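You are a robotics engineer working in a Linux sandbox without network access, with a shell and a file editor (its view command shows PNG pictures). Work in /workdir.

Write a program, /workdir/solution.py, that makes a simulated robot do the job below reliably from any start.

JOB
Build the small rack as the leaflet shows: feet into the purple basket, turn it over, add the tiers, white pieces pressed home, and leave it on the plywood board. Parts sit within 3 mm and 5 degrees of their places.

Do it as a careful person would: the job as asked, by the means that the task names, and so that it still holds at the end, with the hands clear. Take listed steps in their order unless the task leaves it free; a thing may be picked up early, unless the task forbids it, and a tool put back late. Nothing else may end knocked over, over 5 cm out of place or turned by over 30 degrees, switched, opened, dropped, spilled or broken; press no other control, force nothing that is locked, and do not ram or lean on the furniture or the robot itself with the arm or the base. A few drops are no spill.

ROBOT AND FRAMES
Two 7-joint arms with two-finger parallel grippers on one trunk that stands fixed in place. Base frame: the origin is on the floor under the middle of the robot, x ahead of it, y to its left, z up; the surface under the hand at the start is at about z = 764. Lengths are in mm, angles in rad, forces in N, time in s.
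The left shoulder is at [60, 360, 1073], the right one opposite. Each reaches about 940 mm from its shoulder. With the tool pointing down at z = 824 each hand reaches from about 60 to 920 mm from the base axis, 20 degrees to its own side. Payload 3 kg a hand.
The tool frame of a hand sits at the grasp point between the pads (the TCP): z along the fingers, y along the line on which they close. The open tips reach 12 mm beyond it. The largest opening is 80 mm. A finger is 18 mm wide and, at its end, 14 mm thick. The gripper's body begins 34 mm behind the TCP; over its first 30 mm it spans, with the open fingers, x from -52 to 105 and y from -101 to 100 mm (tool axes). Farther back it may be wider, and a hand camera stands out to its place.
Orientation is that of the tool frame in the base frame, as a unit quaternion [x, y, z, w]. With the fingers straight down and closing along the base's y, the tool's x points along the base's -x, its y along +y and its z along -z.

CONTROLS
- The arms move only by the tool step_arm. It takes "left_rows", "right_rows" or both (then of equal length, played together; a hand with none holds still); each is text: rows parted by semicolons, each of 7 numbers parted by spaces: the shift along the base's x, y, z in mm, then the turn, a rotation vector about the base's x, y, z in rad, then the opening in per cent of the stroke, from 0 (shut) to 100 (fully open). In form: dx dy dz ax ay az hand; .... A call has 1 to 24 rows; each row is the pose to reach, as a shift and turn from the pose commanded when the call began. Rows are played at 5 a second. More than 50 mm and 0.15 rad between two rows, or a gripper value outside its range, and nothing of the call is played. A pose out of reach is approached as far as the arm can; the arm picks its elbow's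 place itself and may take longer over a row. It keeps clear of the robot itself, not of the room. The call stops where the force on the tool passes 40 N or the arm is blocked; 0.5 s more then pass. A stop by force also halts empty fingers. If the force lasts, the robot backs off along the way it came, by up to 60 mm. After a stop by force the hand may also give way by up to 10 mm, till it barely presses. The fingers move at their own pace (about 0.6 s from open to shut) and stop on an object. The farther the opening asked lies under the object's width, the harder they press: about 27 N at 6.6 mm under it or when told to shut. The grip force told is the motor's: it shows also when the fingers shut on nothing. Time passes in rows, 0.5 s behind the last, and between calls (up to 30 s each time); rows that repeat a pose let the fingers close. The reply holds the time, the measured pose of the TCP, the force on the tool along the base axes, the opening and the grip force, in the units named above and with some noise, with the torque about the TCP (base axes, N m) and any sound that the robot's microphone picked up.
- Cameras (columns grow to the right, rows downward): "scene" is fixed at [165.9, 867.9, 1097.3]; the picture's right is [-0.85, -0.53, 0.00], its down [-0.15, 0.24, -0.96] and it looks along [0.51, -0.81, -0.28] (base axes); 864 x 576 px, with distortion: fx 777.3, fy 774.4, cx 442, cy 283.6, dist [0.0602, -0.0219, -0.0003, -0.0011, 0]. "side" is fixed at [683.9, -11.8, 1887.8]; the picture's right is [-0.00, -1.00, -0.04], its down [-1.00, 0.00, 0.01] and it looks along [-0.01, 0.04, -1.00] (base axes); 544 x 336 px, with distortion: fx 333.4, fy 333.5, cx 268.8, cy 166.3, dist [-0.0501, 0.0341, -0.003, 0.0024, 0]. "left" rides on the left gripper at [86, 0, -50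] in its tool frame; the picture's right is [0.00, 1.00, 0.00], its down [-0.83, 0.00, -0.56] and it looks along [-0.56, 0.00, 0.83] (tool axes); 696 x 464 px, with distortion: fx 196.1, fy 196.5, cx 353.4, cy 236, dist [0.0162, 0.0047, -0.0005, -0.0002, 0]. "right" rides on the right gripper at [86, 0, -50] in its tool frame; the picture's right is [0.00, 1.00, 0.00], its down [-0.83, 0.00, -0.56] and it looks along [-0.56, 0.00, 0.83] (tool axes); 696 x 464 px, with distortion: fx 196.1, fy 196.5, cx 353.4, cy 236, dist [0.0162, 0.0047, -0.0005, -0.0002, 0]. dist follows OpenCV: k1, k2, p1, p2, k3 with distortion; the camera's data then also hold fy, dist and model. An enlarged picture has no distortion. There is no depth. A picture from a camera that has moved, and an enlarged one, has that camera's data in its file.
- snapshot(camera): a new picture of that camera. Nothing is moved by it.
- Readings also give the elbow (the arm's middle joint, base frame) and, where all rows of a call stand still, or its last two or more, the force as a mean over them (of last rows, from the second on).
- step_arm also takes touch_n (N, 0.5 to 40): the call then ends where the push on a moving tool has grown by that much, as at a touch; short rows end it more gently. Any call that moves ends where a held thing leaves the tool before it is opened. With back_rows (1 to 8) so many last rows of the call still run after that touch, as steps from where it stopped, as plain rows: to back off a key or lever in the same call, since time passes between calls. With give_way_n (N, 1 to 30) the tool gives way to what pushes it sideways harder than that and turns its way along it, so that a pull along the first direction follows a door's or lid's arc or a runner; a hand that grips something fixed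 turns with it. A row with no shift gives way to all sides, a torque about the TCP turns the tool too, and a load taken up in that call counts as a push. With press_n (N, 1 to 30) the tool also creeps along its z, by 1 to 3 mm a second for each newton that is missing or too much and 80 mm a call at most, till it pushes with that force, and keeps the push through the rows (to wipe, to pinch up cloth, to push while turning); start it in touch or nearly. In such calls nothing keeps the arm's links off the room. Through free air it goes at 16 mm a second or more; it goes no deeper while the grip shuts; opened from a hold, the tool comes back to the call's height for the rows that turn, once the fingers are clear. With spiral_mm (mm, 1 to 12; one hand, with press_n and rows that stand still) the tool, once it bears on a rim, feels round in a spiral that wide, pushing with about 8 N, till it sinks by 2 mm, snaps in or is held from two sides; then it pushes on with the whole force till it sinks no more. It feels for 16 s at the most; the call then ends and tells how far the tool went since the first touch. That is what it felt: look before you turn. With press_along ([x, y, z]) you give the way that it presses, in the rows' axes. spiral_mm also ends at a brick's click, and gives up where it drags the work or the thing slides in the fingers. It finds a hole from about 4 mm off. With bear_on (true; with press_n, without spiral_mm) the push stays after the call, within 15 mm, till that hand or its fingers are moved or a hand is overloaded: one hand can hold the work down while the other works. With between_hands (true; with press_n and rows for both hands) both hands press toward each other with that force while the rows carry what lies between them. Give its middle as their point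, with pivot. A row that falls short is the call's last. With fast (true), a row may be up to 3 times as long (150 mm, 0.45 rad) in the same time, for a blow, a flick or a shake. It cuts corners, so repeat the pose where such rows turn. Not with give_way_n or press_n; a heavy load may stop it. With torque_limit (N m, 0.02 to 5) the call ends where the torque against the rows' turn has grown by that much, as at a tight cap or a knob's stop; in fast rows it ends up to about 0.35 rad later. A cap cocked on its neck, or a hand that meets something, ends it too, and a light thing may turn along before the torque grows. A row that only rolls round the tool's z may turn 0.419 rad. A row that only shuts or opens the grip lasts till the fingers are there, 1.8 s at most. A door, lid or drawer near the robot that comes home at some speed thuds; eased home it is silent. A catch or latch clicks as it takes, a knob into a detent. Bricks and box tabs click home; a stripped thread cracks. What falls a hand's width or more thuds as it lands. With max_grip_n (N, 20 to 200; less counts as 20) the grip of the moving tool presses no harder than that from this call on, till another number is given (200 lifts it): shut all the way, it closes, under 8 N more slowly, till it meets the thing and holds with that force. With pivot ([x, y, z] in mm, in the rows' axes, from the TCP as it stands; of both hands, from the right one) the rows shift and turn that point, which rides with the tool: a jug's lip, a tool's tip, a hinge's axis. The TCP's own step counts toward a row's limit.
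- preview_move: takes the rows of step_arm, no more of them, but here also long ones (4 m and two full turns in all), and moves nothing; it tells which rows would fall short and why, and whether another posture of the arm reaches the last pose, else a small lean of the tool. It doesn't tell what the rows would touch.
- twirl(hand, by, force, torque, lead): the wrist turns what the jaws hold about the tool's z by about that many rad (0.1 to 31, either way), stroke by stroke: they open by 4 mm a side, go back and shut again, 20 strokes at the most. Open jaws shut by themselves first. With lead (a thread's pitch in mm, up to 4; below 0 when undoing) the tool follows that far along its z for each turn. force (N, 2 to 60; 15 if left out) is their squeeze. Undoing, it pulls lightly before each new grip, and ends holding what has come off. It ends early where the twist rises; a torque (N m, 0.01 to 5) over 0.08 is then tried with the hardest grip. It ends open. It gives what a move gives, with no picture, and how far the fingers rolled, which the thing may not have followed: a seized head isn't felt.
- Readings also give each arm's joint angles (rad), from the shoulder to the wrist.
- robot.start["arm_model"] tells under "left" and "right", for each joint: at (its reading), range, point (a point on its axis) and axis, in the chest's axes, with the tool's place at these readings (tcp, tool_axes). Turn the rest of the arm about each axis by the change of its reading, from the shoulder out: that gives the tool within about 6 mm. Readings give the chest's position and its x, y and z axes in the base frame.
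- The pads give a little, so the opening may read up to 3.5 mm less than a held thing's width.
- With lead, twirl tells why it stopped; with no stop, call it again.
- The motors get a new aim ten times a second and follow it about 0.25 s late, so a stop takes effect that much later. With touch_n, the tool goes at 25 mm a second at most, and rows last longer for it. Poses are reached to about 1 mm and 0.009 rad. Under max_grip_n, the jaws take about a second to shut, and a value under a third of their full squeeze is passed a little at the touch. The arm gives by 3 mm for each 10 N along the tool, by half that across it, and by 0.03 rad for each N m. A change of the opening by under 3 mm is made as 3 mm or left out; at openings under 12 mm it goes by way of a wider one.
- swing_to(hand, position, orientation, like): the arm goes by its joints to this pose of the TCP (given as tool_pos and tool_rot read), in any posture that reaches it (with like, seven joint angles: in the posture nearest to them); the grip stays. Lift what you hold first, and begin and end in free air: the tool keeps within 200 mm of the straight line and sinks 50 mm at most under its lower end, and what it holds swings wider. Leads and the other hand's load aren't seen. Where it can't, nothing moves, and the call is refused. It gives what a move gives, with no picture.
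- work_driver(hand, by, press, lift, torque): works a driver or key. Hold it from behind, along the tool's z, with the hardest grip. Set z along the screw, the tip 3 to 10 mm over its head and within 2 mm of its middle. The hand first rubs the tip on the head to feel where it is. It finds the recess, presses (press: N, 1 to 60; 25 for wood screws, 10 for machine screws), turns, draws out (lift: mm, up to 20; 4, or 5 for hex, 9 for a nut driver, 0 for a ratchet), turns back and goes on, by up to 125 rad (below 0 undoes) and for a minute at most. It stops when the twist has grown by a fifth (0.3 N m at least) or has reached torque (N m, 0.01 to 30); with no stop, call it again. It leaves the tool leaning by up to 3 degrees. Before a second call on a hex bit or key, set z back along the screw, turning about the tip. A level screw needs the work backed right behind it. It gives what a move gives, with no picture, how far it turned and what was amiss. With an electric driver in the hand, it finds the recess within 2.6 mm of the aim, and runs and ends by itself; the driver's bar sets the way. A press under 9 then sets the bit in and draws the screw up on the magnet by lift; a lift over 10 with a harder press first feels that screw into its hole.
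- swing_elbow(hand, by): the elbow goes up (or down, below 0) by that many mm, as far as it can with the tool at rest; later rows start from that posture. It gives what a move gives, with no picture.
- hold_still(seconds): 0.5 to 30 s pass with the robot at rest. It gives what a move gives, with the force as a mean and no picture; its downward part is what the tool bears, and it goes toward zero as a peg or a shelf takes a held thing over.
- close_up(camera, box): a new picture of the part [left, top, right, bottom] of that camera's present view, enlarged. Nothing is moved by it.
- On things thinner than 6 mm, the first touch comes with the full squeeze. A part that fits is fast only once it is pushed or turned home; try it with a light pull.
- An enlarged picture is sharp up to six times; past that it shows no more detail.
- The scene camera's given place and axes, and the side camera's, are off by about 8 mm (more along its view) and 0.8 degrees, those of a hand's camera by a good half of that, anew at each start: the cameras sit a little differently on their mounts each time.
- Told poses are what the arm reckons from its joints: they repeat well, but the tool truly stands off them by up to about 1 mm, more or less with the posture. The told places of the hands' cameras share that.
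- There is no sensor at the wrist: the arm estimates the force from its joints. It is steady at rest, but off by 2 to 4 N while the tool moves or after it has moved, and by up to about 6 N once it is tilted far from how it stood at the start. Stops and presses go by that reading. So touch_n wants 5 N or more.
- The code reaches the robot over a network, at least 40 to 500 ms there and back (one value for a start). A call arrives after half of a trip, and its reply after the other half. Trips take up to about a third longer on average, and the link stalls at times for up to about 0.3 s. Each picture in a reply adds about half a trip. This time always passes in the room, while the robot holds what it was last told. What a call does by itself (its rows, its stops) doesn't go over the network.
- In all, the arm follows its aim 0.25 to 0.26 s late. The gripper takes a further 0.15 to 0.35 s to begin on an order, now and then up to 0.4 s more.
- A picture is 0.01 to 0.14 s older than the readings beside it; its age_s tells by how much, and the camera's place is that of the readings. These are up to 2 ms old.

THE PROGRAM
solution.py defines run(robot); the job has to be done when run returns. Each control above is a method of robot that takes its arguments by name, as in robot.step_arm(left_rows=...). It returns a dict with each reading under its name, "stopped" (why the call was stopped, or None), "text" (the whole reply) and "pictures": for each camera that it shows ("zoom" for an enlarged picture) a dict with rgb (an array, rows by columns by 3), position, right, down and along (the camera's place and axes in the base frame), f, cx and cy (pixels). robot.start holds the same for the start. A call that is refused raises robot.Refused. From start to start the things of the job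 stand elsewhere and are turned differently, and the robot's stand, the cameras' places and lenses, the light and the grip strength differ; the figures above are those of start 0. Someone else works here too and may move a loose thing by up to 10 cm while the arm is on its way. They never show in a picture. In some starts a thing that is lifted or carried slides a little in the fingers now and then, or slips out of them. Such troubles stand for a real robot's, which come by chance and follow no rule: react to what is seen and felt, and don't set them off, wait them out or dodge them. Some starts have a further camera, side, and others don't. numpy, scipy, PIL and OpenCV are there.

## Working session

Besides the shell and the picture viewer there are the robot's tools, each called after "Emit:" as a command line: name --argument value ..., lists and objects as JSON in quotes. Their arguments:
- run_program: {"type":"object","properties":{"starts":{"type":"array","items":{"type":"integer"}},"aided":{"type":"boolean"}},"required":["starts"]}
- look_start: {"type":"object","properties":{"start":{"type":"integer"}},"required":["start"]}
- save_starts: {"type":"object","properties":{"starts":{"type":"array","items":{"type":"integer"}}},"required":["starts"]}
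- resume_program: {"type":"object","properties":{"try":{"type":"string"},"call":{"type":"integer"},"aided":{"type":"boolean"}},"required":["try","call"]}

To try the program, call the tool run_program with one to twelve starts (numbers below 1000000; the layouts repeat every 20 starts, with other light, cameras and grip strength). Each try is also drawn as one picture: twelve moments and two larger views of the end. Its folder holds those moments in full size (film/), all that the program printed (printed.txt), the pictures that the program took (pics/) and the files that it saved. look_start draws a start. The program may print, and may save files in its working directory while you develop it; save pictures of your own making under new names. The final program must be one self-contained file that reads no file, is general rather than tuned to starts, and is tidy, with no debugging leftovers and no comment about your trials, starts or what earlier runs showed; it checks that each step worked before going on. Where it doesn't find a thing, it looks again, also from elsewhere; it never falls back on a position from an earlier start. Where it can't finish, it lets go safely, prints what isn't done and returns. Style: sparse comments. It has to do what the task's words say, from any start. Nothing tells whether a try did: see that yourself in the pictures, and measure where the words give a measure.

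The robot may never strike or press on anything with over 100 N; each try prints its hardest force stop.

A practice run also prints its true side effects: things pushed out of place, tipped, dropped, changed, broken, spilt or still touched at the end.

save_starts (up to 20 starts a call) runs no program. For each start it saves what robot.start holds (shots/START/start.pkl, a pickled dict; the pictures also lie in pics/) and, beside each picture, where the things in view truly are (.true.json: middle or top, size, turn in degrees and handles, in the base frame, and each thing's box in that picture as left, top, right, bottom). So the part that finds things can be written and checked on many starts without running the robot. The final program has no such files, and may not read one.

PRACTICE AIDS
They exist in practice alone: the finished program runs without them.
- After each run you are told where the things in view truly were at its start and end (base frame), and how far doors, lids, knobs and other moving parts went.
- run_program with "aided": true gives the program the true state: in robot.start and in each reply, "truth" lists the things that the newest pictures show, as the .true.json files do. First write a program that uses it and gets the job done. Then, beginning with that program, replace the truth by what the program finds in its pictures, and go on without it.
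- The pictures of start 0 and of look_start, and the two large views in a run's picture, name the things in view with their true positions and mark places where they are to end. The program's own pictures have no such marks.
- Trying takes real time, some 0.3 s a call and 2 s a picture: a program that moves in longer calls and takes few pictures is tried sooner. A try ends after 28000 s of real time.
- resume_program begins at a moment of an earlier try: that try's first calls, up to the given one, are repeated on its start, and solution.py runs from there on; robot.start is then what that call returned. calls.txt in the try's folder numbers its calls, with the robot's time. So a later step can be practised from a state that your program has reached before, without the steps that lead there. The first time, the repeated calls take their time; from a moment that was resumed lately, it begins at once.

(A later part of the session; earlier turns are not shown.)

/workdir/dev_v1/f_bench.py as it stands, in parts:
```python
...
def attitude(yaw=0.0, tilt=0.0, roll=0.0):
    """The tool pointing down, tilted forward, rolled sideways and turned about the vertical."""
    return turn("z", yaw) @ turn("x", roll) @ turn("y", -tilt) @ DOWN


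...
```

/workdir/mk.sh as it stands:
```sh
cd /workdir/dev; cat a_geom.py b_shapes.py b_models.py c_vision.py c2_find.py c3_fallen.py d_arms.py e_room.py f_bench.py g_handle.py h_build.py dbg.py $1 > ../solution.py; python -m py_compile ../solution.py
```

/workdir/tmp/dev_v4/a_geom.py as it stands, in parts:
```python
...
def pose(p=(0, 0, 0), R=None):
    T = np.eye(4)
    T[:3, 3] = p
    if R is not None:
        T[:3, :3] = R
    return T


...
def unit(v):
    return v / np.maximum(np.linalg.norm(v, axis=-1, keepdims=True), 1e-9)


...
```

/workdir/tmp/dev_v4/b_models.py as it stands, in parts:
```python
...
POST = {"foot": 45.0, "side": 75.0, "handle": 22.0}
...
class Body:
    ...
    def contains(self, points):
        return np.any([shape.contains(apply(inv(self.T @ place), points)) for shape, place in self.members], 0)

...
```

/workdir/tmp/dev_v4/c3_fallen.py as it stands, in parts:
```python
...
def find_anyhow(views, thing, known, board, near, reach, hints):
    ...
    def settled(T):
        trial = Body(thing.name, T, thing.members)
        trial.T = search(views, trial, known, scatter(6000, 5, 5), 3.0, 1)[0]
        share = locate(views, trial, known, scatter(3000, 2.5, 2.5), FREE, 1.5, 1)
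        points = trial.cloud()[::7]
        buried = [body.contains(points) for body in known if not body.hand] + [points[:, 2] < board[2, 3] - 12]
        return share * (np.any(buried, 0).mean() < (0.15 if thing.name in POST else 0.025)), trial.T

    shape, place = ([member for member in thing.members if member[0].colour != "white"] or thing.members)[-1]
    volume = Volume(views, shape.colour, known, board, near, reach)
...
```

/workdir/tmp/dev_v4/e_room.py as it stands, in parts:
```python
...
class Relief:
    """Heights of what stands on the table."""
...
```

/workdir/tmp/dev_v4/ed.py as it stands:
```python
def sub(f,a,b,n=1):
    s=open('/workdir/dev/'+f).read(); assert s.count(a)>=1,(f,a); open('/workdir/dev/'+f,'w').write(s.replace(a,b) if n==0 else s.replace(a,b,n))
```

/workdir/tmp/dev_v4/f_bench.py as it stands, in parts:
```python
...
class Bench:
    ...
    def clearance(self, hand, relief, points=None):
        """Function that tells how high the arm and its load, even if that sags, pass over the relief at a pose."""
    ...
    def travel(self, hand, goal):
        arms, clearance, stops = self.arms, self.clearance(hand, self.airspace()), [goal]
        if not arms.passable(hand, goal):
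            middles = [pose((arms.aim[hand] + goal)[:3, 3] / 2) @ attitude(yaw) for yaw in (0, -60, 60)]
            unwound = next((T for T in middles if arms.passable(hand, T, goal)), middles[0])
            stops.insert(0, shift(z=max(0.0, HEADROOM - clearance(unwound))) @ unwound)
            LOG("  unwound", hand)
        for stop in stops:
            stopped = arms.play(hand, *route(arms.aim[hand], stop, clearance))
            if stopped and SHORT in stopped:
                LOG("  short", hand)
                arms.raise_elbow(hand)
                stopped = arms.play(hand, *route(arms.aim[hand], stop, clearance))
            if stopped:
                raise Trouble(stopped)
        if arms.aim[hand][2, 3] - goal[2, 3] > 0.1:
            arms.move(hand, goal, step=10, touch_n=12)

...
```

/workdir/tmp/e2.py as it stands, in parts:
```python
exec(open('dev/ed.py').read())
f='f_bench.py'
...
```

```bash
cd /workdir; cat dev/c_vision.py; cat dev/dbg.py
```

```text
# ---------------------------------------------------------------- fitting shapes to pictures

HUES = {"purple": (280, 24), "pink": (338, 17), "blue": (211, 18), "wood": (29, 13)}


class Lens:
    """A camera's data as told, with corrections for its mount and its colour cast."""

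    def __init__(self, picture, tool=None):
        self.picture = {key: value for key, value in picture.items() if key != "rgb"}
        self.size = np.array(picture["rgb"].shape[1::-1], float)
        self.mount = None if tool is None else inv(tool) @ told_pose(picture)
        self.fix = np.eye(4)
        colours = picture["rgb"].reshape(-1, 3) + 1.0
        low, high = np.percentile(colours.min(1), [65, 95])
        pale = colours[(colours.min(1) >= low) & (colours.min(1) <= high)]
        cast = np.median(pale / pale.mean(1, keepdims=True), 0)
        self.gains = (np.array([179, 168, 163]) / cast / np.median(pale.mean(1))).astype(np.float32)


def told_pose(picture):
    u, _, vt = np.linalg.svd(np.array([picture["right"], picture["down"], picture["along"]], float).T)
    return pose(picture["position"], u @ vt)


def pixels(picture, points):
    """Picture positions of points given in the camera's axes."""
    x, y = (points[..., i] / np.maximum(points[..., 2], 1e-3) for i in (0, 1))
    if picture.get("dist") is not None:
        k1, k2, p1, p2, k3 = picture["dist"]
        r2 = np.minimum(x * x + y * y, 8.0)
        radial = 1 + r2 * (k1 + r2 * (k2 + r2 * k3))
        x, y = (x * radial + 2 * p1 * x * y + p2 * (r2 + 2 * x * x),
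                y * radial + 2 * p2 * x * y + p1 * (r2 + 2 * y * y))
    return np.stack([picture["f"] * x + picture["cx"], picture.get("fy", picture["f"]) * y + picture["cy"]], -1)


def sample(image, uv, outside=0.0):
    uv = np.clip(uv, -1e4, 1e4).astype(np.float32)
    return cv2.remap(image, uv[..., 0], uv[..., 1], cv2.INTER_LINEAR, borderValue=(outside,) * 4)


def remembered(method):
    def recall(self, *arguments):
        if (method, arguments) not in self.memory:
            self.memory[method, arguments] = method(self, *arguments)
        return self.memory[method, arguments]
    return recall


class View:
    def __init__(self, picture, lens, tools, gaps):
        self.picture, self.lens, self.tools = picture, lens, tools
        self.rgb = picture["rgb"] * lens.gains
        self.told = told_pose(picture)
        self.hands = [Body(hand, tools[hand], [(hand_shape(gaps[hand]), np.eye(4))]) for hand in tools]
        rgb = cv2.GaussianBlur(self.rgb, (0, 0), 0.8)
        total = rgb.sum(2) + 40
        self.features = np.dstack([1.5 * np.sqrt(total / 765), (rgb[..., 0] - rgb[..., 1]) / total,
                                   (rgb[..., 2] - rgb[..., 1]) / total])
        self.memory = {}

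    @property
    def T(self):
        return self.told @ self.lens.fix

    @property
    def eye(self):
        return self.T[:3, 3]

    def project(self, points):
        return pixels(self.picture, apply(inv(self.T), points))

    def covers(self, points, border=3):
        local = apply(inv(self.T), points)
        uv = pixels(self.picture, local)
        size = np.array(self.rgb.shape[1::-1])
        return (local[..., 2] > 15) & np.all((uv > border) & (uv < size - 1 - border), -1)

    @remembered
    def tint(self, colour, slack=0):
        """How much each pixel has of this colour, from 0 to 1."""
        rgb = cv2.GaussianBlur(self.rgb / 255, (0, 0), 0.7)
        hue, saturation, value = cv2.split(cv2.cvtColor(rgb, cv2.COLOR_RGB2HSV))
        if colour == "white":
            return np.clip(np.minimum((0.36 - saturation) / 0.16, (value - 0.16) / 0.1), 0, 1)
        middle, width = HUES[colour]
        off = np.abs((hue - middle + 180) % 360 - 180)
        return np.clip(np.min([(width + slack - off) / 5, (saturation - 0.22) / 0.12, (value - 0.08) / 0.06], 0), 0, 1)

    @remembered
    def near_colour(self, colour):
        return cv2.dilate(np.float32(self.tint(colour, 22) > 0.1), np.ones((7, 7), np.uint8))

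    def coloured(self, uv, colours):
        """Which of these places in the picture have their colour close by."""
        return np.any([(sample(self.near_colour(colour), uv[None])[0] > 0.5) & (colours == colour)
                       for colour in set(colours)], 0)

    def visible_edges(self, body, others):
        """The body's edge points in sight (in its own frame), their normals in the picture and their colours."""
        points, tangents, colours = body.edges(self)
        T = body.world(self.tools)
        keep = np.nonzero(self.covers(apply(T, points)))[0]
        for blocker in [body] + [b for b in others if b is not body and not b.lost] + self.hands:
            if len(keep):
                keep = keep[~blocker.hides(self, apply(T, points[keep]))]
        points, tangents = points[keep], tangents[keep]
        along = self.project(apply(T, points + 0.3 * tangents)) - self.project(apply(T, points))
        return points, unit(along)[:, ::-1] * [1, -1], colours[keep]

    def contrast(self, uv, normals, reach):
        """Places and strengths of the picture's edges along each normal."""
        steps = np.arange(-reach - 1, reach + 1.01, 0.5)
        line = sample(self.features, uv[:, None] + steps[None, :, None] * normals[:, None], np.nan)
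        g = np.nan_to_num(np.linalg.norm(line[:, 2:] - line[:, :-2], axis=2))
        before, at, after = g[:, :-2], g[:, 1:-1], g[:, 2:]
        peak = (at > before) & (at >= after) & (before > 0) & (after > 0)
        place = steps[2:-2] + np.clip(0.25 * (before - after) / np.minimum(before - 2 * at + after, -1e-9), -0.5, 0.5)
        return place, peak * at ** 2 / (at ** 2 + 0.03 ** 2)

    @remembered
    def ridges(self, colour, blur):
        """Strength of the edges of this colour for eight directions, spread by so many pixels."""
        dx, dy = (cv2.Sobel(self.features, cv2.CV_32F, *d, scale=1 / 8) for d in ((1, 0), (0, 1)))
        xx, xy, yy = (dx * dx).sum(2), (dx * dy).sum(2), (dy * dy).sum(2)
        maps = []
        for a in np.arange(8, dtype=np.float32) * np.pi / 4:
            g = np.maximum((xx - yy) * np.cos(a) + 2 * xy * np.sin(a) - 0.5 * (xx + yy), 0)
            g *= self.near_colour(colour) / (xx + yy + 0.03 ** 2)
            maps.append(cv2.GaussianBlur(g, (0, 0), blur) - cv2.blur(g, (8 * blur + 5,) * 2))
        return np.array(maps, np.float16)


def grid(**ranges):
    """Pose offsets: for each named axis (x, y, z in mm; rx, ry, rz in degrees) a reach and a step."""
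    axes = [np.arange(-ranges[k][0], ranges[k][0] + 1e-6, ranges[k][1]) if k in ranges else np.zeros(1)
            for k in ("x", "y", "z", "rx", "ry", "rz")]
    return np.stack(np.meshgrid(*axes, indexing="ij"), -1).reshape(-1, 6) * np.r_[1, 1, 1, [np.pi / 180] * 3]


def scatter(count, mm, degrees):
    """Pose offsets spread at random over all six axes."""
    return np.random.default_rng(0).normal(size=(count, 6)) * np.repeat([mm, np.radians(degrees)], 3)


def search(views, body, others, offsets, blur_mm, count):
    """The few distinct offset poses at which most of the body's edges meet edges of the pictures."""
    turns = Rotation.from_rotvec(offsets[:, 3:]).as_matrix().astype(np.float32)
    score = np.zeros(len(offsets))
    for view in views:
        edges = view.visible_edges(body, others)
        if len(edges[0]) < 10:
            continue
        stride = 1 + len(edges[0]) // 260
        points, normals, colours = (column[::stride] for column in edges)
        points, local = np.float32(points), inv(view.T) @ body.world(view.tools)
        blur = int(np.clip(blur_mm * view.picture["f"] / np.median(apply(local, points)[:, 2]) + 0.5, 1, 6))
        names, kinds = np.unique(colours, return_inverse=True)
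        maps = np.concatenate([view.ridges(name, blur) for name in names])
        bins = 8 * kinds + np.round(np.arctan2(normals[:, 1], normals[:, 0]) * 8 / np.pi).astype(int) % 8
        for k in range(0, len(offsets), 2000):
            moved = points @ turns[k:k + 2000].transpose(0, 2, 1) + offsets[k:k + 2000, None, :3]
            u, v = np.moveaxis(np.round(pixels(view.picture, apply(local, moved))), -1, 0)
            inside = (u >= 0) & (v >= 0) & (u < maps.shape[2]) & (v < maps.shape[1])
            found = maps[bins, np.where(inside, v, 0).astype(int), np.where(inside, u, 0).astype(int)]
            score[k:k + 2000] += (found * inside).sum(1, dtype=float) * stride
    poses = []
    while len(poses) < count and score.max() > -np.inf:
        best = offsets[score.argmax()]
        poses.append(body.T @ twist(best))
        score[np.linalg.norm((offsets - best) * np.r_[1, 1, 1, 60, 60, 60], axis=1) < 3.1 * blur_mm] = -np.inf
    return poses


def fit(views, bodies, spreads, others=(), lenses=(), widths=(4.0, 2.5, 1.5, 1.0)):
    """Adjusts the bodies' poses (and the lenses' mounts) till their edges lie on those of the pictures.

    A spread says how far each axis (mm, degrees) is expected to change. Returns for each body and view
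    how many edge points were in sight and how many of them met an edge."""
    others = list(bodies) + [b for b in others if b not in bodies]
    starts = [b.T for b in bodies] + [np.eye(4)] * len(lenses)
    spread = np.array(list(spreads) + [(5, 5, 5, 0.5, 0.5, 0.5)] * len(lenses), float)
    prior = 0.25 / (spread * np.r_[1, 1, 1, [np.pi / 180] * 3]).ravel() ** 2
    tally = np.zeros((len(bodies), len(views), 2))
    for width in widths:
        matches = []
        for i, body in enumerate(bodies):
            for j, view in enumerate(views):
                points, normals, colours = view.visible_edges(body, others)
                if len(points) >= 5:
                    uv = view.project(apply(body.world(view.tools), points))
                    place, strength = view.contrast(uv, normals, round(3 * width + 1))
                    if width < 2:
                        strength *= view.coloured(uv, colours)[:, None]
                    matches.append((i, j, points, normals, uv, place, strength))
        for _ in range(3):
            now = [b.T for b in bodies] + [lens.fix for lens in lenses]
            H = np.diag(prior)
            pull = -prior * np.concatenate([untwist(inv(a) @ b) for a, b in zip(starts, now)])
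            for i, j, points, normals, uv, place, strength in matches:
                view = views[j]
                local = inv(view.T) @ bodies[i].world(view.tools)
                seen = apply(local, points)
                miss = place - ((pixels(view.picture, seen) - uv) * normals).sum(1)[:, None]
                vote = strength * np.exp(-0.5 * (miss / (1.3 * width)) ** 2)
                best = (np.arange(len(points)), vote.argmax(1))
                miss, weight = miss[best], vote[best] / (1 + (miss[best] / width) ** 2)
                tally[i, j] = len(points), ((np.abs(miss) < 1.3) & (strength[best] > 0.15)).sum()
                slope = np.c_[normals, -(normals * seen[:, :2]).sum(1) / seen[:, 2]] * view.picture["f"] / seen[:, 2:]
                J = np.zeros((len(points), len(prior)))
                own = slope @ local[:3, :3]
                J[:, 6 * i:6 * i + 6] = np.c_[own, np.cross(points, own)]
                if view.lens in lenses:
                    k = 6 * (len(bodies) + lenses.index(view.lens))
                    J[:, k:k + 6] = -np.c_[slope, np.cross(seen, slope)]
                H = H + 0.2 * J.T @ (J * weight[:, None])
                pull = pull + 0.2 * J.T @ (weight * miss)
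            step = np.linalg.solve(H, pull).reshape(-1, 6)
            for body, v in zip(bodies, step):
                body.T = body.T @ twist(v)
            for lens, v in zip(lenses, step[len(bodies):]):
                lens.fix = lens.fix @ twist(v)
    return tally


def match(tally):
    """Share of the edge points in sight that met an edge."""
    return tally[..., 1].sum() / max(tally[..., 0].sum(), 40)


def locate(views, body, others, offsets, spread, blur_mm=1.0, count=3):
    """Sets the body to the best of the fits that begin at likely offsets; returns its match."""
    trials = []
    for body.T in [body.T] + search(views, body, others, offsets, blur_mm, count):
        trials.append((match(fit(views, [body], [spread], others)), body.T))
    share, body.T = max(trials, key=lambda trial: trial[0] + 0.05 * (trial is trials[0]))
    return share


def overlay(view,bodies,others=(),scale=1.5):
    im=cv2.resize(view.picture['rgb'][...,::-1],None,fx=scale,fy=scale,interpolation=cv2.INTER_CUBIC)
    for b in bodies:
        pts,n,cs=view.visible_edges(b,list(bodies)+list(others))
        if len(pts)==0: continue
        uv=view.project(apply(b.world(view.tools),pts)); pl,st=view.contrast(uv,n,3)
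        ok=((np.abs(pl)<1.3)&(st>0.15)).any(1)&view.coloured(uv,cs)
        for a,g in zip(uv,ok): cv2.circle(im,tuple(int(v) for v in ((a+.5)*scale-.5)*16),int(13*scale),(0,255,0) if g else (0,0,255),-1,cv2.LINE_AA,4)
    return im
def show(T):
    e=Rotation.from_matrix(T[:3,:3]).as_euler('ZYX',degrees=True)
    return '[%.1f %.1f %.1f | %.1f %.1f %.1f]'%(*T[:3,3],*e)
import pickle,time,os,warnings
warnings.filterwarnings('ignore',message='Gimbal')
NV=[0]; T00=time.time(); LOGF=[]; KEPT={}; BUILDER=[]; LAST=[None]
def LOG(*a):
    if not LOGF: LOGF.append(open('log.txt','w',buffering=1))
    print(*[round(float(x),2) if isinstance(x,(float,np.floating)) else x for x in a],file=LOGF[0])
_note=Arms.note
def note(s,r):
    LAST[0]=r; return _note(s,r)
Arms.note=note
def TRACE(a,h):
    r=LAST[0]
    extra=[l for l in r['text'].split('\n') if l and not l.startswith(('left_','right_','chest','t:','left joints','right joints'))]
    e=a.tool(h)[:3,3]-a.aim[h][:3,3]; an=np.degrees(rotvec(a.tool(h)@inv(a.aim[h])))
    LOG('      #%d t%.0f %s p%s e%s a%s F%s gap%.1f st%.0f w%s q%s'%(a.robot._n-1,r['t'],h[0],np.round(r[h+'_tool_pos']),e.round(1),an.round(1),np.round(r[h+'_contact_force']),r[h+'_finger_gap'],a.stretch(h,a.tool(h)),a.wrist_angles(h,a.tool(h)).round(),np.round(np.degrees(r[h+'_joint angles']))),'EXTRA %s'%extra if extra else '')
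_view_of=Arms.view_of
def view_of(s,cam,pic):
    v=_view_of(s,cam,pic)
    NV[0]+=1; v.name='v%03d_%s'%(NV[0],cam)
    things=[(b.name,b.T,b.hand,[([k for k in SHAPES if SHAPES[k] is q][0],p) for q,p in b.members],b.lost) for b in BUILDER[0].things] if BUILDER else []
    pickle.dump(dict(picture=v.picture,tools=v.tools,gaps={h:s.gap(h) for h in HANDS},cam=cam,fix=v.lens.fix,gains=v.lens.gains,things=things,board=BUILDER[0].board if BUILDER else None,truth=(LAST[0] or {}).get('truth')),open(v.name+'.pkl','wb'))
    return v
Arms.view_of=view_of
def DRAW(v,bodies,others=(),tag=''):
    cv2.imwrite(v.name+'_'+tag+'.jpg',overlay(v,bodies,others,1.25))
def STATE(b): BUILDER[:]=[b]
np.set_printoptions(suppress=True,linewidth=200)
```

```bash
cd /workdir; grep -n -B9 -A7 "short " runs/026_start70/log.txt | cut -c1-210; cd dev; (timeout 500 python dry.py 10 16 > ../tmp/d1.txt 2>&1 & timeout 500 python dry.py 7 5 > ../tmp/d2.txt 2>&1; wait); cat ../tmp/d1.txt ../tmp/d2.txt
```

```text
151-held purple [0.0 0.5 0.5 | -0.1 -0.1 0.3] [0.93] v039_right
152-      #114 t188 r p[ 768.   47. 1064.] e[ 0.1 -0.9  0.3] a[ 0.1 -0.  -0.1] F[ 1. -3.  2.] gap39.9 st655 w[93. 72. 47.] q[18. 46.  0. 71. 91. 71. 54.] 
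153-      #115 t190 r p[ 768.   71. 1061.] e[ 0.5 -0.2 -0.2] a[ 0.1 -0.  -0.1] F[-1. -1.  5.] gap39.9 st663 w[93. 70. 48.] q[19. 48.  1. 68. 91. 69. 54.] 
154-      #116 t191 r p[ 768.   71. 1060.] e[ 0.3 -0.2 -0.3] a[0.1 0.1 0.1] F[-2. -1.  4.] gap9.0 st663 w[93. 70. 49.] q[19. 48.  1. 68. 91. 69. 55.] 
155-gap 9.0
156-      #117 t193 l p[735. 119. 960.] e[ 0.1  0.1 -0.1] a[-0.2  0.4  0.4] F[-1.  3. -1.] gap22.1 st632 w[-91. 100. -60.] q[-33.  70.  54.  81.  50.  72. -46.] 
157-      #118 t195 l p[748. 208. 948.] e[-0.2  0.   0. ] a[-0.2  0.4  0.4] F[-2.  4. -1.] gap22.1 st650 w[-85. 105. -58.] q[-37.  72.  51.  75.  46.  82. -44.] 
158-      #119 t198 l p[ 380.  554. 1172.] e[-0.1  0.   0.1] a[ 0.1 -0.6  0. ] F[-1. -0.  0.] gap22.1 st417 w[ -0.  77. -31.] q[-77. -43.  34. 135.  23.  83. -54.] 
159-  unwound right
160:      #121 t204 r p[708. 113. 998.] e[ 21.8 -17.6  24.6] a[ 19.5  16.  -18. ] F[0. 2. 2.] gap9.0 st719 w[25. 85. 45.] q[25. 65. 16. 30. 11. 85. 49.] EXTRA ['right hand out of reach, approached as far as the
161:  short right
162-      #123 t207 r p[686. 130. 974.] e[-0.2 -0.4  0.3] a[-0.2  0.1  0.1] F[ 0. -0.  1.] gap9.0 st716 w[-0. 82. 38.] q[ 34.  61.  11.  38. -10.  82.  41.] 
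163-      #124 t210 r p[605. 189. 892.] e[-0.3  0.1 -0.1] a[-0.   0.1 -0.1] F[1. 2. 1.] gap9.0 st664 w[ -8.  53. -38.] q[ 32.  52.  21.  71. -28.  56. -30.] 
164-      #125 t211 r p[605. 189. 885.] e[-0.6 -0.  -0.6] a[-0.   0.1 -0.1] F[0. 2. 1.] gap9.0 st664 w[ -9.  52. -38.] q[ 32.  52.  21.  71. -28.  55. -30.] 
165-held purple [-0.4 -2.0 0.9 | 0.0 -0.2 -0.0] [0.84] v040_right
166-      #127 t213 r p[603. 189. 844.] e[-0.5 -0.2 -0.3] a[-0.3  0.1 -0.2] F[0. 1. 1.] gap9.0 st664 w[-10.  49. -37.] q[ 33.  55.  19.  71. -29.  52. -29.] 
167-      #128 t215 r p[603. 189. 838.] e[-0.2  0.3  7.2] a[ 0.3 -0.1 -0.1] F[1. 2. 1.] gap9.0 st663 w[ -9.  48. -37.] q[ 33.  56.  19.  71. -29.  51. -29.] EXTRA ["stopped in row 7 (right hand): the force on t
168-set down stopped in row 7 (right hand): the force on the tool changed by as much as was asked; the commanded pose now lies on the row's line, as far along as the tool got [660.8 189.2 845.7 | 89.9 -0.3 -0.1
10 (735, 210) The rack is built site [-75. -30.] worst 691 Lfo+175/0 Lfo-175/21 Lpu+0/0 <HO [734.  20. 971.]> Lsi+295/7 Rsi-355/14 Lpi+275/8 Lsi+355/14 Rsi-295/14 Lbl-275/8 Lha+235/7(95) Rha-235/28(112) t14
16 (735, 110) The rack is built site [-75. -10.] worst 696 Lfo+175/7 Rfo-175/21 Lpu+0/0 <HO [734.  20. 963.]> Lsi+295/7 Rsi-355/7 Lpi+275/8 Lsi+355/7 Rsi-295/7 Rbl-275/8 Lha+235/0(88) Rha-235/21(113) t13
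7 (535, 260) The rack is built site [-75. -30.] worst 630 Lfo+175/0 Lfo-175/0 Lpu+0/0 <HO [534.  70. 971.]> Lsi+295/0 Lsi+355/0 Lpi+275/8 Lsi-295/0 Lsi-355/0 Lbl-275/8(116) Lha+235/0(89) Rha-235/0(107) t15
5 (635, 160) The rack is built site [-75. -20.] worst 669 Lfo+175/0 Lfo-175/0 Lpu+0/0 <HO [637. -37. 965.]> Lsi+295/0 Rsi-355/0 Lpi+275/8 Lsi+355/0 Rsi-295/0 Lbl-275/8 Lha+235/0(92) Rha-235/14(115) t14
```

```bash
cd /workdir; cat > tmp/e1.py <<'EOF'
exec(open('dev/ed.py').read())
sub('c3_fallen.py','''        buried = [body.contains(points) for body in known if not body.hand] + [points[:, 2] < board[2, 3] - 12]
        return share * (np.any(buried, 0).mean() < (0.15 if thing.name in POST else 0.025)), trial.T

    shape, place''','''        buried = np.any([body.contains(points) for body in loose] + [points[:, 2] < board[2, 3] - 12], 0).mean()
        resting = buried < (0.15 if thing.name in POST else 0.025) and support.clearance(points) < 60
        return share * resting, trial.T

    loose = [body for body in known if not body.hand]
    support = Relief(board[2, 3], loose, 20)
    shape, place''')
sub('f_bench.py','''            middles = [pose((arms.aim[hand] + goal)[:3, 3] / 2) @ attitude(yaw) for yaw in (0, -60, 60)]
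''','''            halfway = (arms.aim[hand] + goal)[:3, 3] / 2
            middles = [pose(halfway + nearer * unit(arms.shoulder[hand] - halfway)) @ attitude(yaw)
                       for nearer in (0, 60) for yaw in (0, -60, 60)]
''')
EOF
python tmp/e1.py; cd dev; (timeout 500 python dry.py 10 16 3 12 > ../tmp/d1.txt 2>&1 & timeout 500 python dry.py 7 5 9 14 > ../tmp/d2.txt 2>&1; wait); cat ../tmp/d1.txt ../tmp/d2.txt | cut -c1-70; cd ..; sh mk.sh
```

```text
10 (735, 210) The rack is built site [-75. -30.] worst 691 Lfo+175/0 L
16 (735, 110) The rack is built site [-75. -10.] worst 696 Lfo+175/7 R
3 (635, 160) The rack is built site [-75. -20.] worst 668 Lfo+175/0 Lf
12 (685, 210) The rack is built site [-75. -30.] worst 678 Lfo+175/0 L
7 (535, 260) The rack is built site [-75. -30.] worst 630 Lfo+175/0 Lf
5 (635, 160) The rack is built site [-75. -20.] worst 669 Lfo+175/0 Lf
9 (635, 160) The rack is built site [-75. -20.] worst 668 Lfo+175/0 Lf
14 (585, 160) The rack is built site [-75. -30.] worst 645 Lfo+175/0 L
```

Emit:
run_program --starts '[72,74,75,77,78,79]' --aided true

```text
start 72: the program ran to its end; ended at 2105 s after 816 calls; force stops 0; side effects: none; picture: runs/027_start72/film.png
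truly, at the start (base frame, mm): plywood board top [685.0, 210.0, 772.0], turned -90.0 degrees; purple basket middle [705.0, 210.0, 795.0], turned -90.0 degrees; small pink basket middle [597.0, 485.0, 795.0], turned -90.0 degrees; small blue basket middle [597.0, -65.0, 795.0], turned -90.0 degrees; small foot panel middle [765.0, 385.0, 801.0], turned -90.0 degrees; small foot panel middle [765.0, 35.0, 801.0], turned -90.0 degrees; small side panel middle [765.0, 505.0, 821.0], turned -90.0 degrees; small side panel middle [765.0, -85.0, 821.0], turned -90.0 degrees; small side panel middle [765.0, 565.0, 821.0], turned -90.0 degrees; small side panel middle [765.0, -145.0, 821.0], turned -90.0 degrees; arched handle middle [765.0, 445.0, 800.0], turned -90.0 degrees; arched handle middle [765.0, -25.0, 800.0], turned -90.0 degrees; rack parts board middle [685.0, 210.0, 774.0], turned -90.0 degrees
truly, at the end (base frame, mm): plywood board top [685.0, 210.0, 772.0], turned -90.0 degrees; purple basket middle [611.0, 173.0, 821.0], turned -91.0 degrees; small pink basket middle [611.0, 173.0, 923.0], turned -91.0 degrees; small blue basket middle [612.0, 173.0, 1025.0], turned -91.0 degrees; small foot panel middle [609.0, 88.0, 800.0], turned -91.0 degrees; small foot panel middle [613.0, 258.0, 800.0], turned -91.0 degrees; small side panel middle [614.0, 258.0, 984.0], turned -91.0 degrees; small side panel middle [610.0, 88.0, 983.0], turned -91.0 degrees; small side panel middle [613.0, 258.0, 881.0], turned -91.0 degrees; small side panel middle [609.0, 88.0, 881.0], turned -91.0 degrees; arched handle middle [653.0, 291.0, 779.0], turned 98.0 degrees; arched handle middle [765.0, -25.0, 800.0], turned -90.0 degrees
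truly, parts that move: right tool box catch turns from 0 (shut) to 100 (open) degrees: 0 at the start, 0 to 0 on the way, 0 at the end
Trouble: the left hand holds nothing
Trouble: no hand can get at the handle part
Trouble: no hand can get at the handle part
Trouble: the handle part was not found again
Trouble: the handle part was not found again
Trouble: no hand can get at the handle part
Trouble: no hand can get at the handle part
Trouble: the handle part was not found again
Trouble: no hand can get at the handle part
Trouble: the left hand holds nothing
Trouble: the left hand holds nothing
Trouble: the left hand holds nothing
Trouble: the left hand holds nothing
Not done, still to be fitted: handle, handle

start 74: the program ran to its end; ended at 691 s after 369 calls; force stops 0; side effects: none; picture: runs/027_start74/film.png
truly, at the start (base frame, mm): plywood board top [585.0, 160.0, 772.0], turned -90.0 degrees; purple basket middle [605.0, 160.0, 795.0], turned -90.0 degrees; small pink basket middle [497.0, 435.0, 795.0], turned -90.0 degrees; small blue basket middle [497.0, -115.0, 795.0], turned -90.0 degrees; small foot panel middle [665.0, 335.0, 801.0], turned -90.0 degrees; small foot panel middle [665.0, -15.0, 801.0], turned -90.0 degrees; small side panel middle [665.0, 455.0, 821.0], turned -90.0 degrees; small side panel middle [665.0, -135.0, 821.0], turned -90.0 degrees; small side panel middle [665.0, 515.0, 821.0], turned -90.0 degrees; small side panel middle [665.0, -195.0, 821.0], turned -90.0 degrees; arched handle middle [665.0, 395.0, 800.0], turned -90.0 degrees; arched handle middle [665.0, -75.0, 800.0], turned -90.0 degrees; rack parts board middle [585.0, 160.0, 774.0], turned -90.0 degrees; rack leaflet middle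 [891.0, 140.0, 897.0], turned -93.0 degrees
truly, at the end (base frame, mm): plywood board top [585.0, 160.0, 772.0], turned -90.0 degrees; purple basket middle [501.0, 141.0, 821.0], turned -90.0 degrees; small pink basket middle [501.0, 141.0, 923.0], turned 90.0 degrees; small blue basket middle [501.0, 142.0, 1025.0], turned -90.0 degrees; small foot panel middle [501.0, 226.0, 800.0], turned -90.0 degrees; small foot panel middle [501.0, 56.0, 800.0], turned -90.0 degrees; small side panel middle [501.0, 226.0, 881.0], turned -90.0 degrees; small side panel middle [502.0, 56.0, 983.0], turned -90.0 degrees; small side panel middle [501.0, 226.0, 983.0], turned -90.0 degrees; small side panel middle [501.0, 56.0, 881.0], turned -90.0 degrees; arched handle middle [501.0, 227.0, 1064.0], turned -90.0 degrees; arched handle middle [502.0, 57.0, 1064.0], turned -90.0 degrees
truly, parts that move: right tool box catch turns from 0 (shut) to 100 (open) degrees: 0 at the start, 0 to 0 on the way, 0 at the end
Trouble: the left hand holds nothing
The rack is built and stands on the board.

start 75: the program ran to its end; ended at 581 s after 340 calls; force stops 0; side effects: none; picture: runs/027_start75/film.png
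truly, at the start (base frame, mm): plywood board top [585.0, 160.0, 772.0], turned -90.0 degrees; purple basket middle [605.0, 160.0, 795.0], turned -90.0 degrees; small pink basket middle [497.0, 435.0, 795.0], turned -90.0 degrees; small blue basket middle [497.0, -115.0, 795.0], turned -90.0 degrees; small foot panel middle [665.0, 335.0, 801.0], turned -90.0 degrees; small foot panel middle [665.0, -15.0, 801.0], turned -90.0 degrees; small side panel middle [665.0, 455.0, 821.0], turned -90.0 degrees; small side panel middle [665.0, -135.0, 821.0], turned -90.0 degrees; small side panel middle [665.0, 515.0, 821.0], turned -90.0 degrees; small side panel middle [665.0, -195.0, 821.0], turned -90.0 degrees; arched handle middle [665.0, 395.0, 800.0], turned -90.0 degrees; arched handle middle [665.0, -75.0, 800.0], turned -90.0 degrees; rack parts board middle [585.0, 160.0, 774.0], turned -90.0 degrees; rack leaflet middle [866.0, 123.0, 897.0], turned -89.0 degrees; right tool box catch middle [788.0, -527.0, 896.0], turned to 0.0 degrees (shut 0.0, open 100.0)
truly, at the end (base frame, mm): plywood board top [585.0, 160.0, 772.0], turned -90.0 degrees; purple basket middle [513.0, 139.0, 821.0], turned -90.0 degrees; small pink basket middle [513.0, 139.0, 923.0], turned -90.0 degrees; small blue basket middle [514.0, 139.0, 1025.0], turned -90.0 degrees; small foot panel middle [513.0, 54.0, 800.0], turned -90.0 degrees; small foot panel middle [513.0, 224.0, 800.0], turned -90.0 degrees; small side panel middle [514.0, 224.0, 983.0], turned -90.0 degrees; small side panel middle [514.0, 54.0, 983.0], turned -90.0 degrees; small side panel middle [513.0, 224.0, 881.0], turned -90.0 degrees; small side panel middle [513.0, 54.0, 881.0], turned -90.0 degrees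; arched handle middle [514.0, 224.0, 1064.0], turned -90.0 degrees; arched handle middle [514.0, 55.0, 1064.0], turned -90.0 degrees
truly, parts that move: right tool box catch turns from 0 (shut) to 100 (open) degrees: 0 at the start, 0 to 0 on the way, 0 at the end
The rack is built and stands on the board.

start 77: the program ran to its end; ended at 557 s after 339 calls; force stops 0; side effects: none; picture: runs/027_start77/film.png
truly, at the start (base frame, mm): plywood board top [685.0, 160.0, 772.0], turned -90.0 degrees; purple basket middle [705.0, 160.0, 795.0], turned -90.0 degrees; small pink basket middle [597.0, 435.0, 795.0], turned -90.0 degrees; small blue basket middle [597.0, -115.0, 795.0], turned -90.0 degrees; small foot panel middle [765.0, 335.0, 801.0], turned -90.0 degrees; small foot panel middle [765.0, -15.0, 801.0], turned -90.0 degrees; small side panel middle [765.0, 455.0, 821.0], turned -90.0 degrees; small side panel middle [765.0, -135.0, 821.0], turned -90.0 degrees; small side panel middle [765.0, 515.0, 821.0], turned -90.0 degrees; small side panel middle [765.0, -195.0, 821.0], turned -90.0 degrees; arched handle middle [765.0, 395.0, 800.0], turned -90.0 degrees; arched handle middle [765.0, -75.0, 800.0], turned -90.0 degrees; rack parts board middle [685.0, 160.0, 774.0], turned -90.0 degrees
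truly, at the end (base frame, mm): purple basket middle [611.0, 140.0, 821.0], turned -90.0 degrees; small pink basket middle [611.0, 140.0, 923.0], turned -90.0 degrees; small blue basket middle [611.0, 140.0, 1025.0], turned -90.0 degrees; small foot panel middle [611.0, 55.0, 800.0], turned -90.0 degrees; small foot panel middle [611.0, 225.0, 800.0], turned -90.0 degrees; small side panel middle [611.0, 225.0, 881.0], turned -90.0 degrees; small side panel middle [611.0, 55.0, 983.0], turned -90.0 degrees; small side panel middle [612.0, 225.0, 983.0], turned -90.0 degrees; small side panel middle [611.0, 55.0, 881.0], turned -90.0 degrees; arched handle middle [612.0, 225.0, 1064.0], turned -90.0 degrees; arched handle middle [611.0, 55.0, 1064.0], turned -90.0 degrees
truly, parts that move: right tool box catch turns from 0 (shut) to 100 (open) degrees: 0 at the start, 0 to 0 on the way, 0 at the end
The rack is built and stands on the board.

start 78: the program ran to its end; ended at 589 s after 344 calls; force stops 0; side effects: none; picture: runs/027_start78/film.png
truly, at the start (base frame, mm): plywood board top [685.0, 210.0, 772.0], turned -90.0 degrees; purple basket middle [705.0, 210.0, 795.0], turned -90.0 degrees; small pink basket middle [597.0, 485.0, 795.0], turned -90.0 degrees; small blue basket middle [597.0, -65.0, 795.0], turned -90.0 degrees; small foot panel middle [765.0, 385.0, 801.0], turned -90.0 degrees; small foot panel middle [765.0, 35.0, 801.0], turned -90.0 degrees; small side panel middle [765.0, 505.0, 821.0], turned -90.0 degrees; small side panel middle [765.0, -85.0, 821.0], turned -90.0 degrees; small side panel middle [765.0, 565.0, 821.0], turned -90.0 degrees; small side panel middle [765.0, -145.0, 821.0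], turned -90.0 degrees; arched handle middle [765.0, 445.0, 800.0], turned -90.0 degrees; arched handle middle [765.0, -25.0, 800.0], turned -90.0 degrees; rack parts board middle [685.0, 210.0, 774.0], turned -90.0 degrees; right tool box catch middle [888.0, -477.0, 896.0], turned to 0.0 degrees (shut 0.0, open 100.0); yellow t-shirt middle [612.0, -600.0, 786.0], its own corners (two of the hem, then the upper outer ends) [[561.0, -623.0, 767.0], [616.0, -594.0, 766.0], [644.0, -662.0, 765.0], [568.0, -485.0, 765.0]], the middle of its top edge [657.0, -565.0, 766.0], 22% lying open
truly, at the end (base frame, mm): plywood board top [685.0, 210.0, 772.0], turned -90.0 degrees; purple basket middle [614.0, 180.0, 821.0], turned -90.0 degrees; small pink basket middle [614.0, 180.0, 923.0], turned -90.0 degrees; small blue basket middle [614.0, 180.0, 1025.0], turned -90.0 degrees; small foot panel middle [614.0, 95.0, 800.0], turned -90.0 degrees; small foot panel middle [614.0, 265.0, 800.0], turned -90.0 degrees; small side panel middle [614.0, 265.0, 983.0], turned -90.0 degrees; small side panel middle [614.0, 95.0, 983.0], turned -90.0 degrees; small side panel middle [614.0, 265.0, 881.0], turned -90.0 degrees; small side panel middle [614.0, 95.0, 881.0], turned -90.0 degrees; arched handle middle [614.0, 265.0, 1064.0], turned -90.0 degrees; arched handle middle [614.0, 95.0, 1064.0], turned -90.0 degrees
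truly, parts that move: right tool box catch turns from 0 (shut) to 100 (open) degrees: 0 at the start, 0 to 0 on the way, 0 at the end
The rack is built and stands on the board.

start 79: the program ran to its end; ended at 581 s after 337 calls; force stops 0; side effects: none; picture: runs/027_start79/film.png
truly, at the start (base frame, mm): plywood board top [685.0, 160.0, 772.0], turned -90.0 degrees; purple basket middle [705.0, 160.0, 795.0], turned -90.0 degrees; small pink basket middle [597.0, 435.0, 795.0], turned -90.0 degrees; small blue basket middle [597.0, -115.0, 795.0], turned -90.0 degrees; small foot panel middle [765.0, 335.0, 801.0], turned -90.0 degrees; small foot panel middle [765.0, -15.0, 801.0], turned -90.0 degrees; small side panel middle [765.0, 455.0, 821.0], turned -90.0 degrees; small side panel middle [765.0, -135.0, 821.0], turned -90.0 degrees; small side panel middle [765.0, 515.0, 821.0], turned -90.0 degrees; small side panel middle [765.0, -195.0, 821.0], turned -90.0 degrees; arched handle middle [765.0, 395.0, 800.0], turned -90.0 degrees; arched handle middle [765.0, -75.0, 800.0], turned -90.0 degrees; rack parts board middle [685.0, 160.0, 774.0], turned -90.0 degrees; right tool box catch middle [888.0, -527.0, 896.0], turned to 0.0 degrees (shut 0.0, open 100.0); rack leaflet middle [981.0, 87.0, 897.0], turned -93.0 degrees
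truly, at the end (base frame, mm): purple basket middle [611.0, 139.0, 821.0], turned -90.0 degrees; small pink basket middle [611.0, 139.0, 923.0], turned -90.0 degrees; small blue basket middle [611.0, 139.0, 1025.0], turned -90.0 degrees; small foot panel middle [611.0, 54.0, 800.0], turned -90.0 degrees; small foot panel middle [611.0, 224.0, 800.0], turned -90.0 degrees; small side panel middle [612.0, 224.0, 881.0], turned -90.0 degrees; small side panel middle [611.0, 54.0, 983.0], turned -90.0 degrees; small side panel middle [612.0, 224.0, 983.0], turned -90.0 degrees; small side panel middle [611.0, 54.0, 881.0], turned -90.0 degrees; arched handle middle [611.0, 224.0, 1064.0], turned -90.0 degrees; arched handle middle [611.0, 54.0, 1064.0], turned -90.0 degrees
truly, parts that move: right tool box catch turns from 0 (shut) to 100 (open) degrees: 0 at the start, 0 to 0 on the way, 0 at the end
The rack is built and stands on the board.
```

```bash
cd /workdir; grep -nE "^(PICK|SEAT|HAND OVER|DROPPED|TROUBLE|board|sight|DRAW OUT|SET ASIDE|gap|confirm handle)" runs/027_start72/log.txt | tail -n +28 | cut -c1-190 | head -90
```

```text
348:gap 9.0
350:SEAT left blue [556.1 179.0 1040.0 | -90.0 0.3 8.6] 442.19 523.4
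375:PICK left handle [777.8 444.7 822.7 | -0.1 -0.0 -0.1] [14.0 0.0 39.0 | 180.0 0.0 180.0] (6, 11.200000000000001, True) 30 43.18 554.4
379:confirm handle [764.4 445.2 783.2 | -0.0 0.3 0.1] 0.91 v072_left
383:gap 5.7
385:SEAT left handle [626.3 263.9 1087.0 | 0.2 0.4 -0.0] 536.0 572.8
387:TROUBLE the left hand holds nothing
388:DROPPED handle [612.5 264.9 1102.4 | -0.0 0.3 0.1]
397:sight handle [642.8 285.1 782.6 | -179.2 1.3 -4.2] 0.8 v073_left
403:sight handle [643.4 285.4 783.7 | 1.5 0.9 13.2] 0.94 v077_left
405:DRAW OUT left handle [643.4 285.4 783.7 | 1.5 0.9 13.2] [696.4 295.8 804.2 | 100.0 48.0 -0.0] [-13.9 78.8 0.0 | 0.0 0.0 0.0] 140.57
422:sight handle [643.7 286.3 796.7 | -179.7 0.6 -165.6] 0.73 v081_left
428:sight handle [643.9 285.6 784.7 | -179.7 -0.9 -17.0] 0.91 v085_left
430:TROUBLE no hand can get at the handle part
440:sight handle [643.9 285.7 782.7 | 0.1 0.1 17.7] 0.94 v089_left
446:sight handle [644.0 285.6 783.9 | -179.8 -0.9 -16.8] 0.92 v093_left
448:TROUBLE no hand can get at the handle part
457:sight handle [643.8 285.5 783.2 | -179.7 -0.4 -17.5] 0.95 v097_left
464:sight handle [644.0 285.7 783.9 | 0.2 0.1 17.1] 0.9 v101_left
466:DRAW OUT left handle [644.0 285.7 783.9 | 0.2 0.1 17.1] [697.1 292.7 811.3 | 100.0 48.0 -0.0] [-13.9 78.8 0.0 | 0.0 0.0 0.0] 140.48
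483:sight handle [644.5 282.5 776.6 | -180.0 4.2 9.4] 0.72 v105_left
489:sight handle [644.1 283.8 771.8 | -0.5 -1.3 -1.4] 0.55 v109_left
496:sight handle [852.6 399.1 756.5 | 89.5 -0.1 -32.2] 0.48 v113_left
502:sight handle [840.5 356.8 783.4 | -97.3 -20.6 20.6] 0.34 v117_left
509:sight handle [826.8 365.1 801.6 | -78.8 18.7 -148.6] 0.47 v121_left
515:sight handle [847.8 417.9 777.0 | 90.1 -0.4 -29.2] 0.39 v125_left
523:sight handle [819.6 -77.3 808.9 | 90.2 1.4 145.8] 0.46 v129_right
529:sight handle [827.6 -84.0 805.4 | 96.8 -14.4 151.3] 0.28 v133_right
530:TROUBLE the handle part was not found again
540:sight handle [644.9 282.7 779.9 | -179.5 7.2 9.6] 0.73 v137_left
546:sight handle [643.7 285.5 793.3 | -0.2 -3.5 160.8] 0.51 v141_left
553:sight handle [829.2 556.3 795.6 | -89.9 0.5 -149.1] 0.44 v145_left
559:sight handle [844.0 555.1 773.4 | -87.1 7.5 22.9] 0.28 v149_left
566:sight handle [825.5 418.3 803.1 | 76.8 21.0 147.8] 0.45 v153_left
572:sight handle [842.8 486.0 786.3 | 97.1 -12.2 -30.3] 0.34 v157_left
580:sight handle [822.9 -77.7 803.6 | 94.4 -4.3 145.9] 0.52 v161_right
586:sight handle [851.1 -164.6 772.8 | 90.2 -0.1 -24.6] 0.31 v165_right
587:TROUBLE the handle part was not found again
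597:sight handle [644.1 282.9 775.4 | -0.1 -2.0 -8.0] 0.68 v169_left
603:sight handle [643.8 285.6 784.0 | -0.5 0.1 19.4] 0.86 v173_left
605:TROUBLE no hand can get at the handle part
614:sight handle [643.8 285.7 783.8 | -0.4 0.2 20.6] 0.94 v177_left
621:sight handle [644.1 285.7 783.3 | -0.5 0.1 20.0] 0.88 v181_left
623:TROUBLE no hand can get at the handle part
632:sight handle [643.5 285.8 783.6 | -0.6 -0.2 20.5] 0.94 v185_left
638:sight handle [644.1 285.7 783.8 | -0.3 -0.3 20.0] 0.77 v189_left
640:DRAW OUT left handle [644.1 285.7 783.8 | -0.3 -0.3 20.0] [697.2 290.3 808.0 | 100.0 48.0 -0.0] [-13.9 78.8 0.0 | 0.0 0.0 0.0] 140.25
658:sight handle [643.2 285.7 795.9 | -0.8 -3.2 172.1] 0.68 v193_left
664:sight handle [645.8 285.4 782.1 | 177.2 9.1 -2.3] 0.48 v197_left
671:sight handle [845.9 397.5 767.6 | 93.3 -4.9 -30.5] 0.49 v201_left
677:sight handle [845.2 467.7 782.1 | -99.8 -16.5 30.7] 0.35 v205_left
684:sight handle [845.8 395.8 779.4 | 98.6 -13.3 -32.4] 0.54 v209_left
691:sight handle [893.3 337.7 787.5 | -138.7 17.1 13.3] 0.37 v213_left
699:sight handle [820.6 -77.7 806.9 | -87.1 1.9 -145.5] 0.53 v217_right
705:sight handle [838.6 -68.0 788.4 | -85.2 11.5 27.5] 0.25 v221_right
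706:TROUBLE the handle part was not found again
716:sight handle [643.9 286.6 782.7 | -1.7 -0.0 23.7] 0.9 v225_left
722:sight handle [643.8 286.5 783.5 | -1.6 0.6 22.6] 0.88 v229_left
724:TROUBLE no hand can get at the handle part
733:sight handle [643.8 286.5 783.1 | 178.4 -0.3 -23.3] 0.94 v233_left
739:sight handle [644.0 286.3 783.0 | -1.7 0.1 22.6] 0.87 v237_left
741:DRAW OUT left handle [644.0 286.3 783.0 | -1.7 0.1 22.6] [697.2 291.4 807.9 | 100.0 48.0 -0.0] [-13.9 78.8 0.0 | 0.0 0.0 0.0] 141.08
758:sight handle [645.8 309.9 778.4 | 165.0 0.0 -86.9] 0.93 v241_left
764:sight handle [646.0 309.9 778.3 | 165.1 0.4 -86.8] 0.82 v245_left
766:DRAW OUT left handle [646.0 309.9 778.3 | 165.1 0.4 -86.8] [596.2 332.8 796.7 | 120.0 48.0 0.0] [-40.0 69.3 0.0 | 0.0 0.0 0.0] 125.15
784:sight handle [647.5 316.2 779.2 | 172.4 -0.1 -88.7] 0.92 v249_left
790:sight handle [647.5 316.7 781.1 | -7.7 -0.3 92.1] 0.77 v253_left
792:PICK left handle [598.3 342.0 790.9 | 82.1 39.9 -0.3] [-52.0 9.4 -18.8 | 90.0 -48.0 0.0] (9, 40.2, False) 33 75.7 1947.5
794:confirm handle [648.7 315.8 779.5 | -7.7 0.7 90.2] 0.86 v257_left
798:TROUBLE the left hand holds nothing
802:PICK left handle [599.9 341.4 789.7 | 82.9 41.8 0.9] [-52.0 9.4 -18.8 | 90.0 -48.0 0.0] (9, 40.2, False) 33 106.46 1970.7
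804:confirm handle [648.9 311.7 778.9 | -5.5 0.4 90.1] 0.78 v258_left
808:TROUBLE the left hand holds nothing
812:DRAW OUT left handle [648.9 311.7 778.9 | -5.5 0.4 90.1] [599.5 318.8 800.5 | 120.0 48.0 0.0] [-40.0 69.3 0.0 | 0.0 0.0 0.0] 95.57
830:sight handle [647.3 314.7 778.6 | 3.7 0.5 86.4] 0.9 v259_left
836:sight handle [647.2 315.1 780.7 | 3.6 0.5 89.6] 0.79 v263_left
838:PICK left handle [594.2 330.6 790.4 | 94.1 42.4 0.7] [-52.0 9.4 -18.8 | 90.0 -48.0 0.0] (9, 40.2, False) 33 75.83 2062.1
840:confirm handle [648.5 313.9 779.2 | 3.6 0.4 90.0] 0.82 v267_left
844:TROUBLE the left hand holds nothing
848:PICK left handle [595.5 329.4 789.0 | 93.9 42.0 0.5] [-52.0 9.4 -18.8 | 90.0 -48.0 0.0] (9, 40.2, False) 33 105.79 2085.2
850:confirm handle [650.1 308.4 779.2 | 4.4 0.4 90.1] 0.82 v268_left
854:TROUBLE the left hand holds nothing
```

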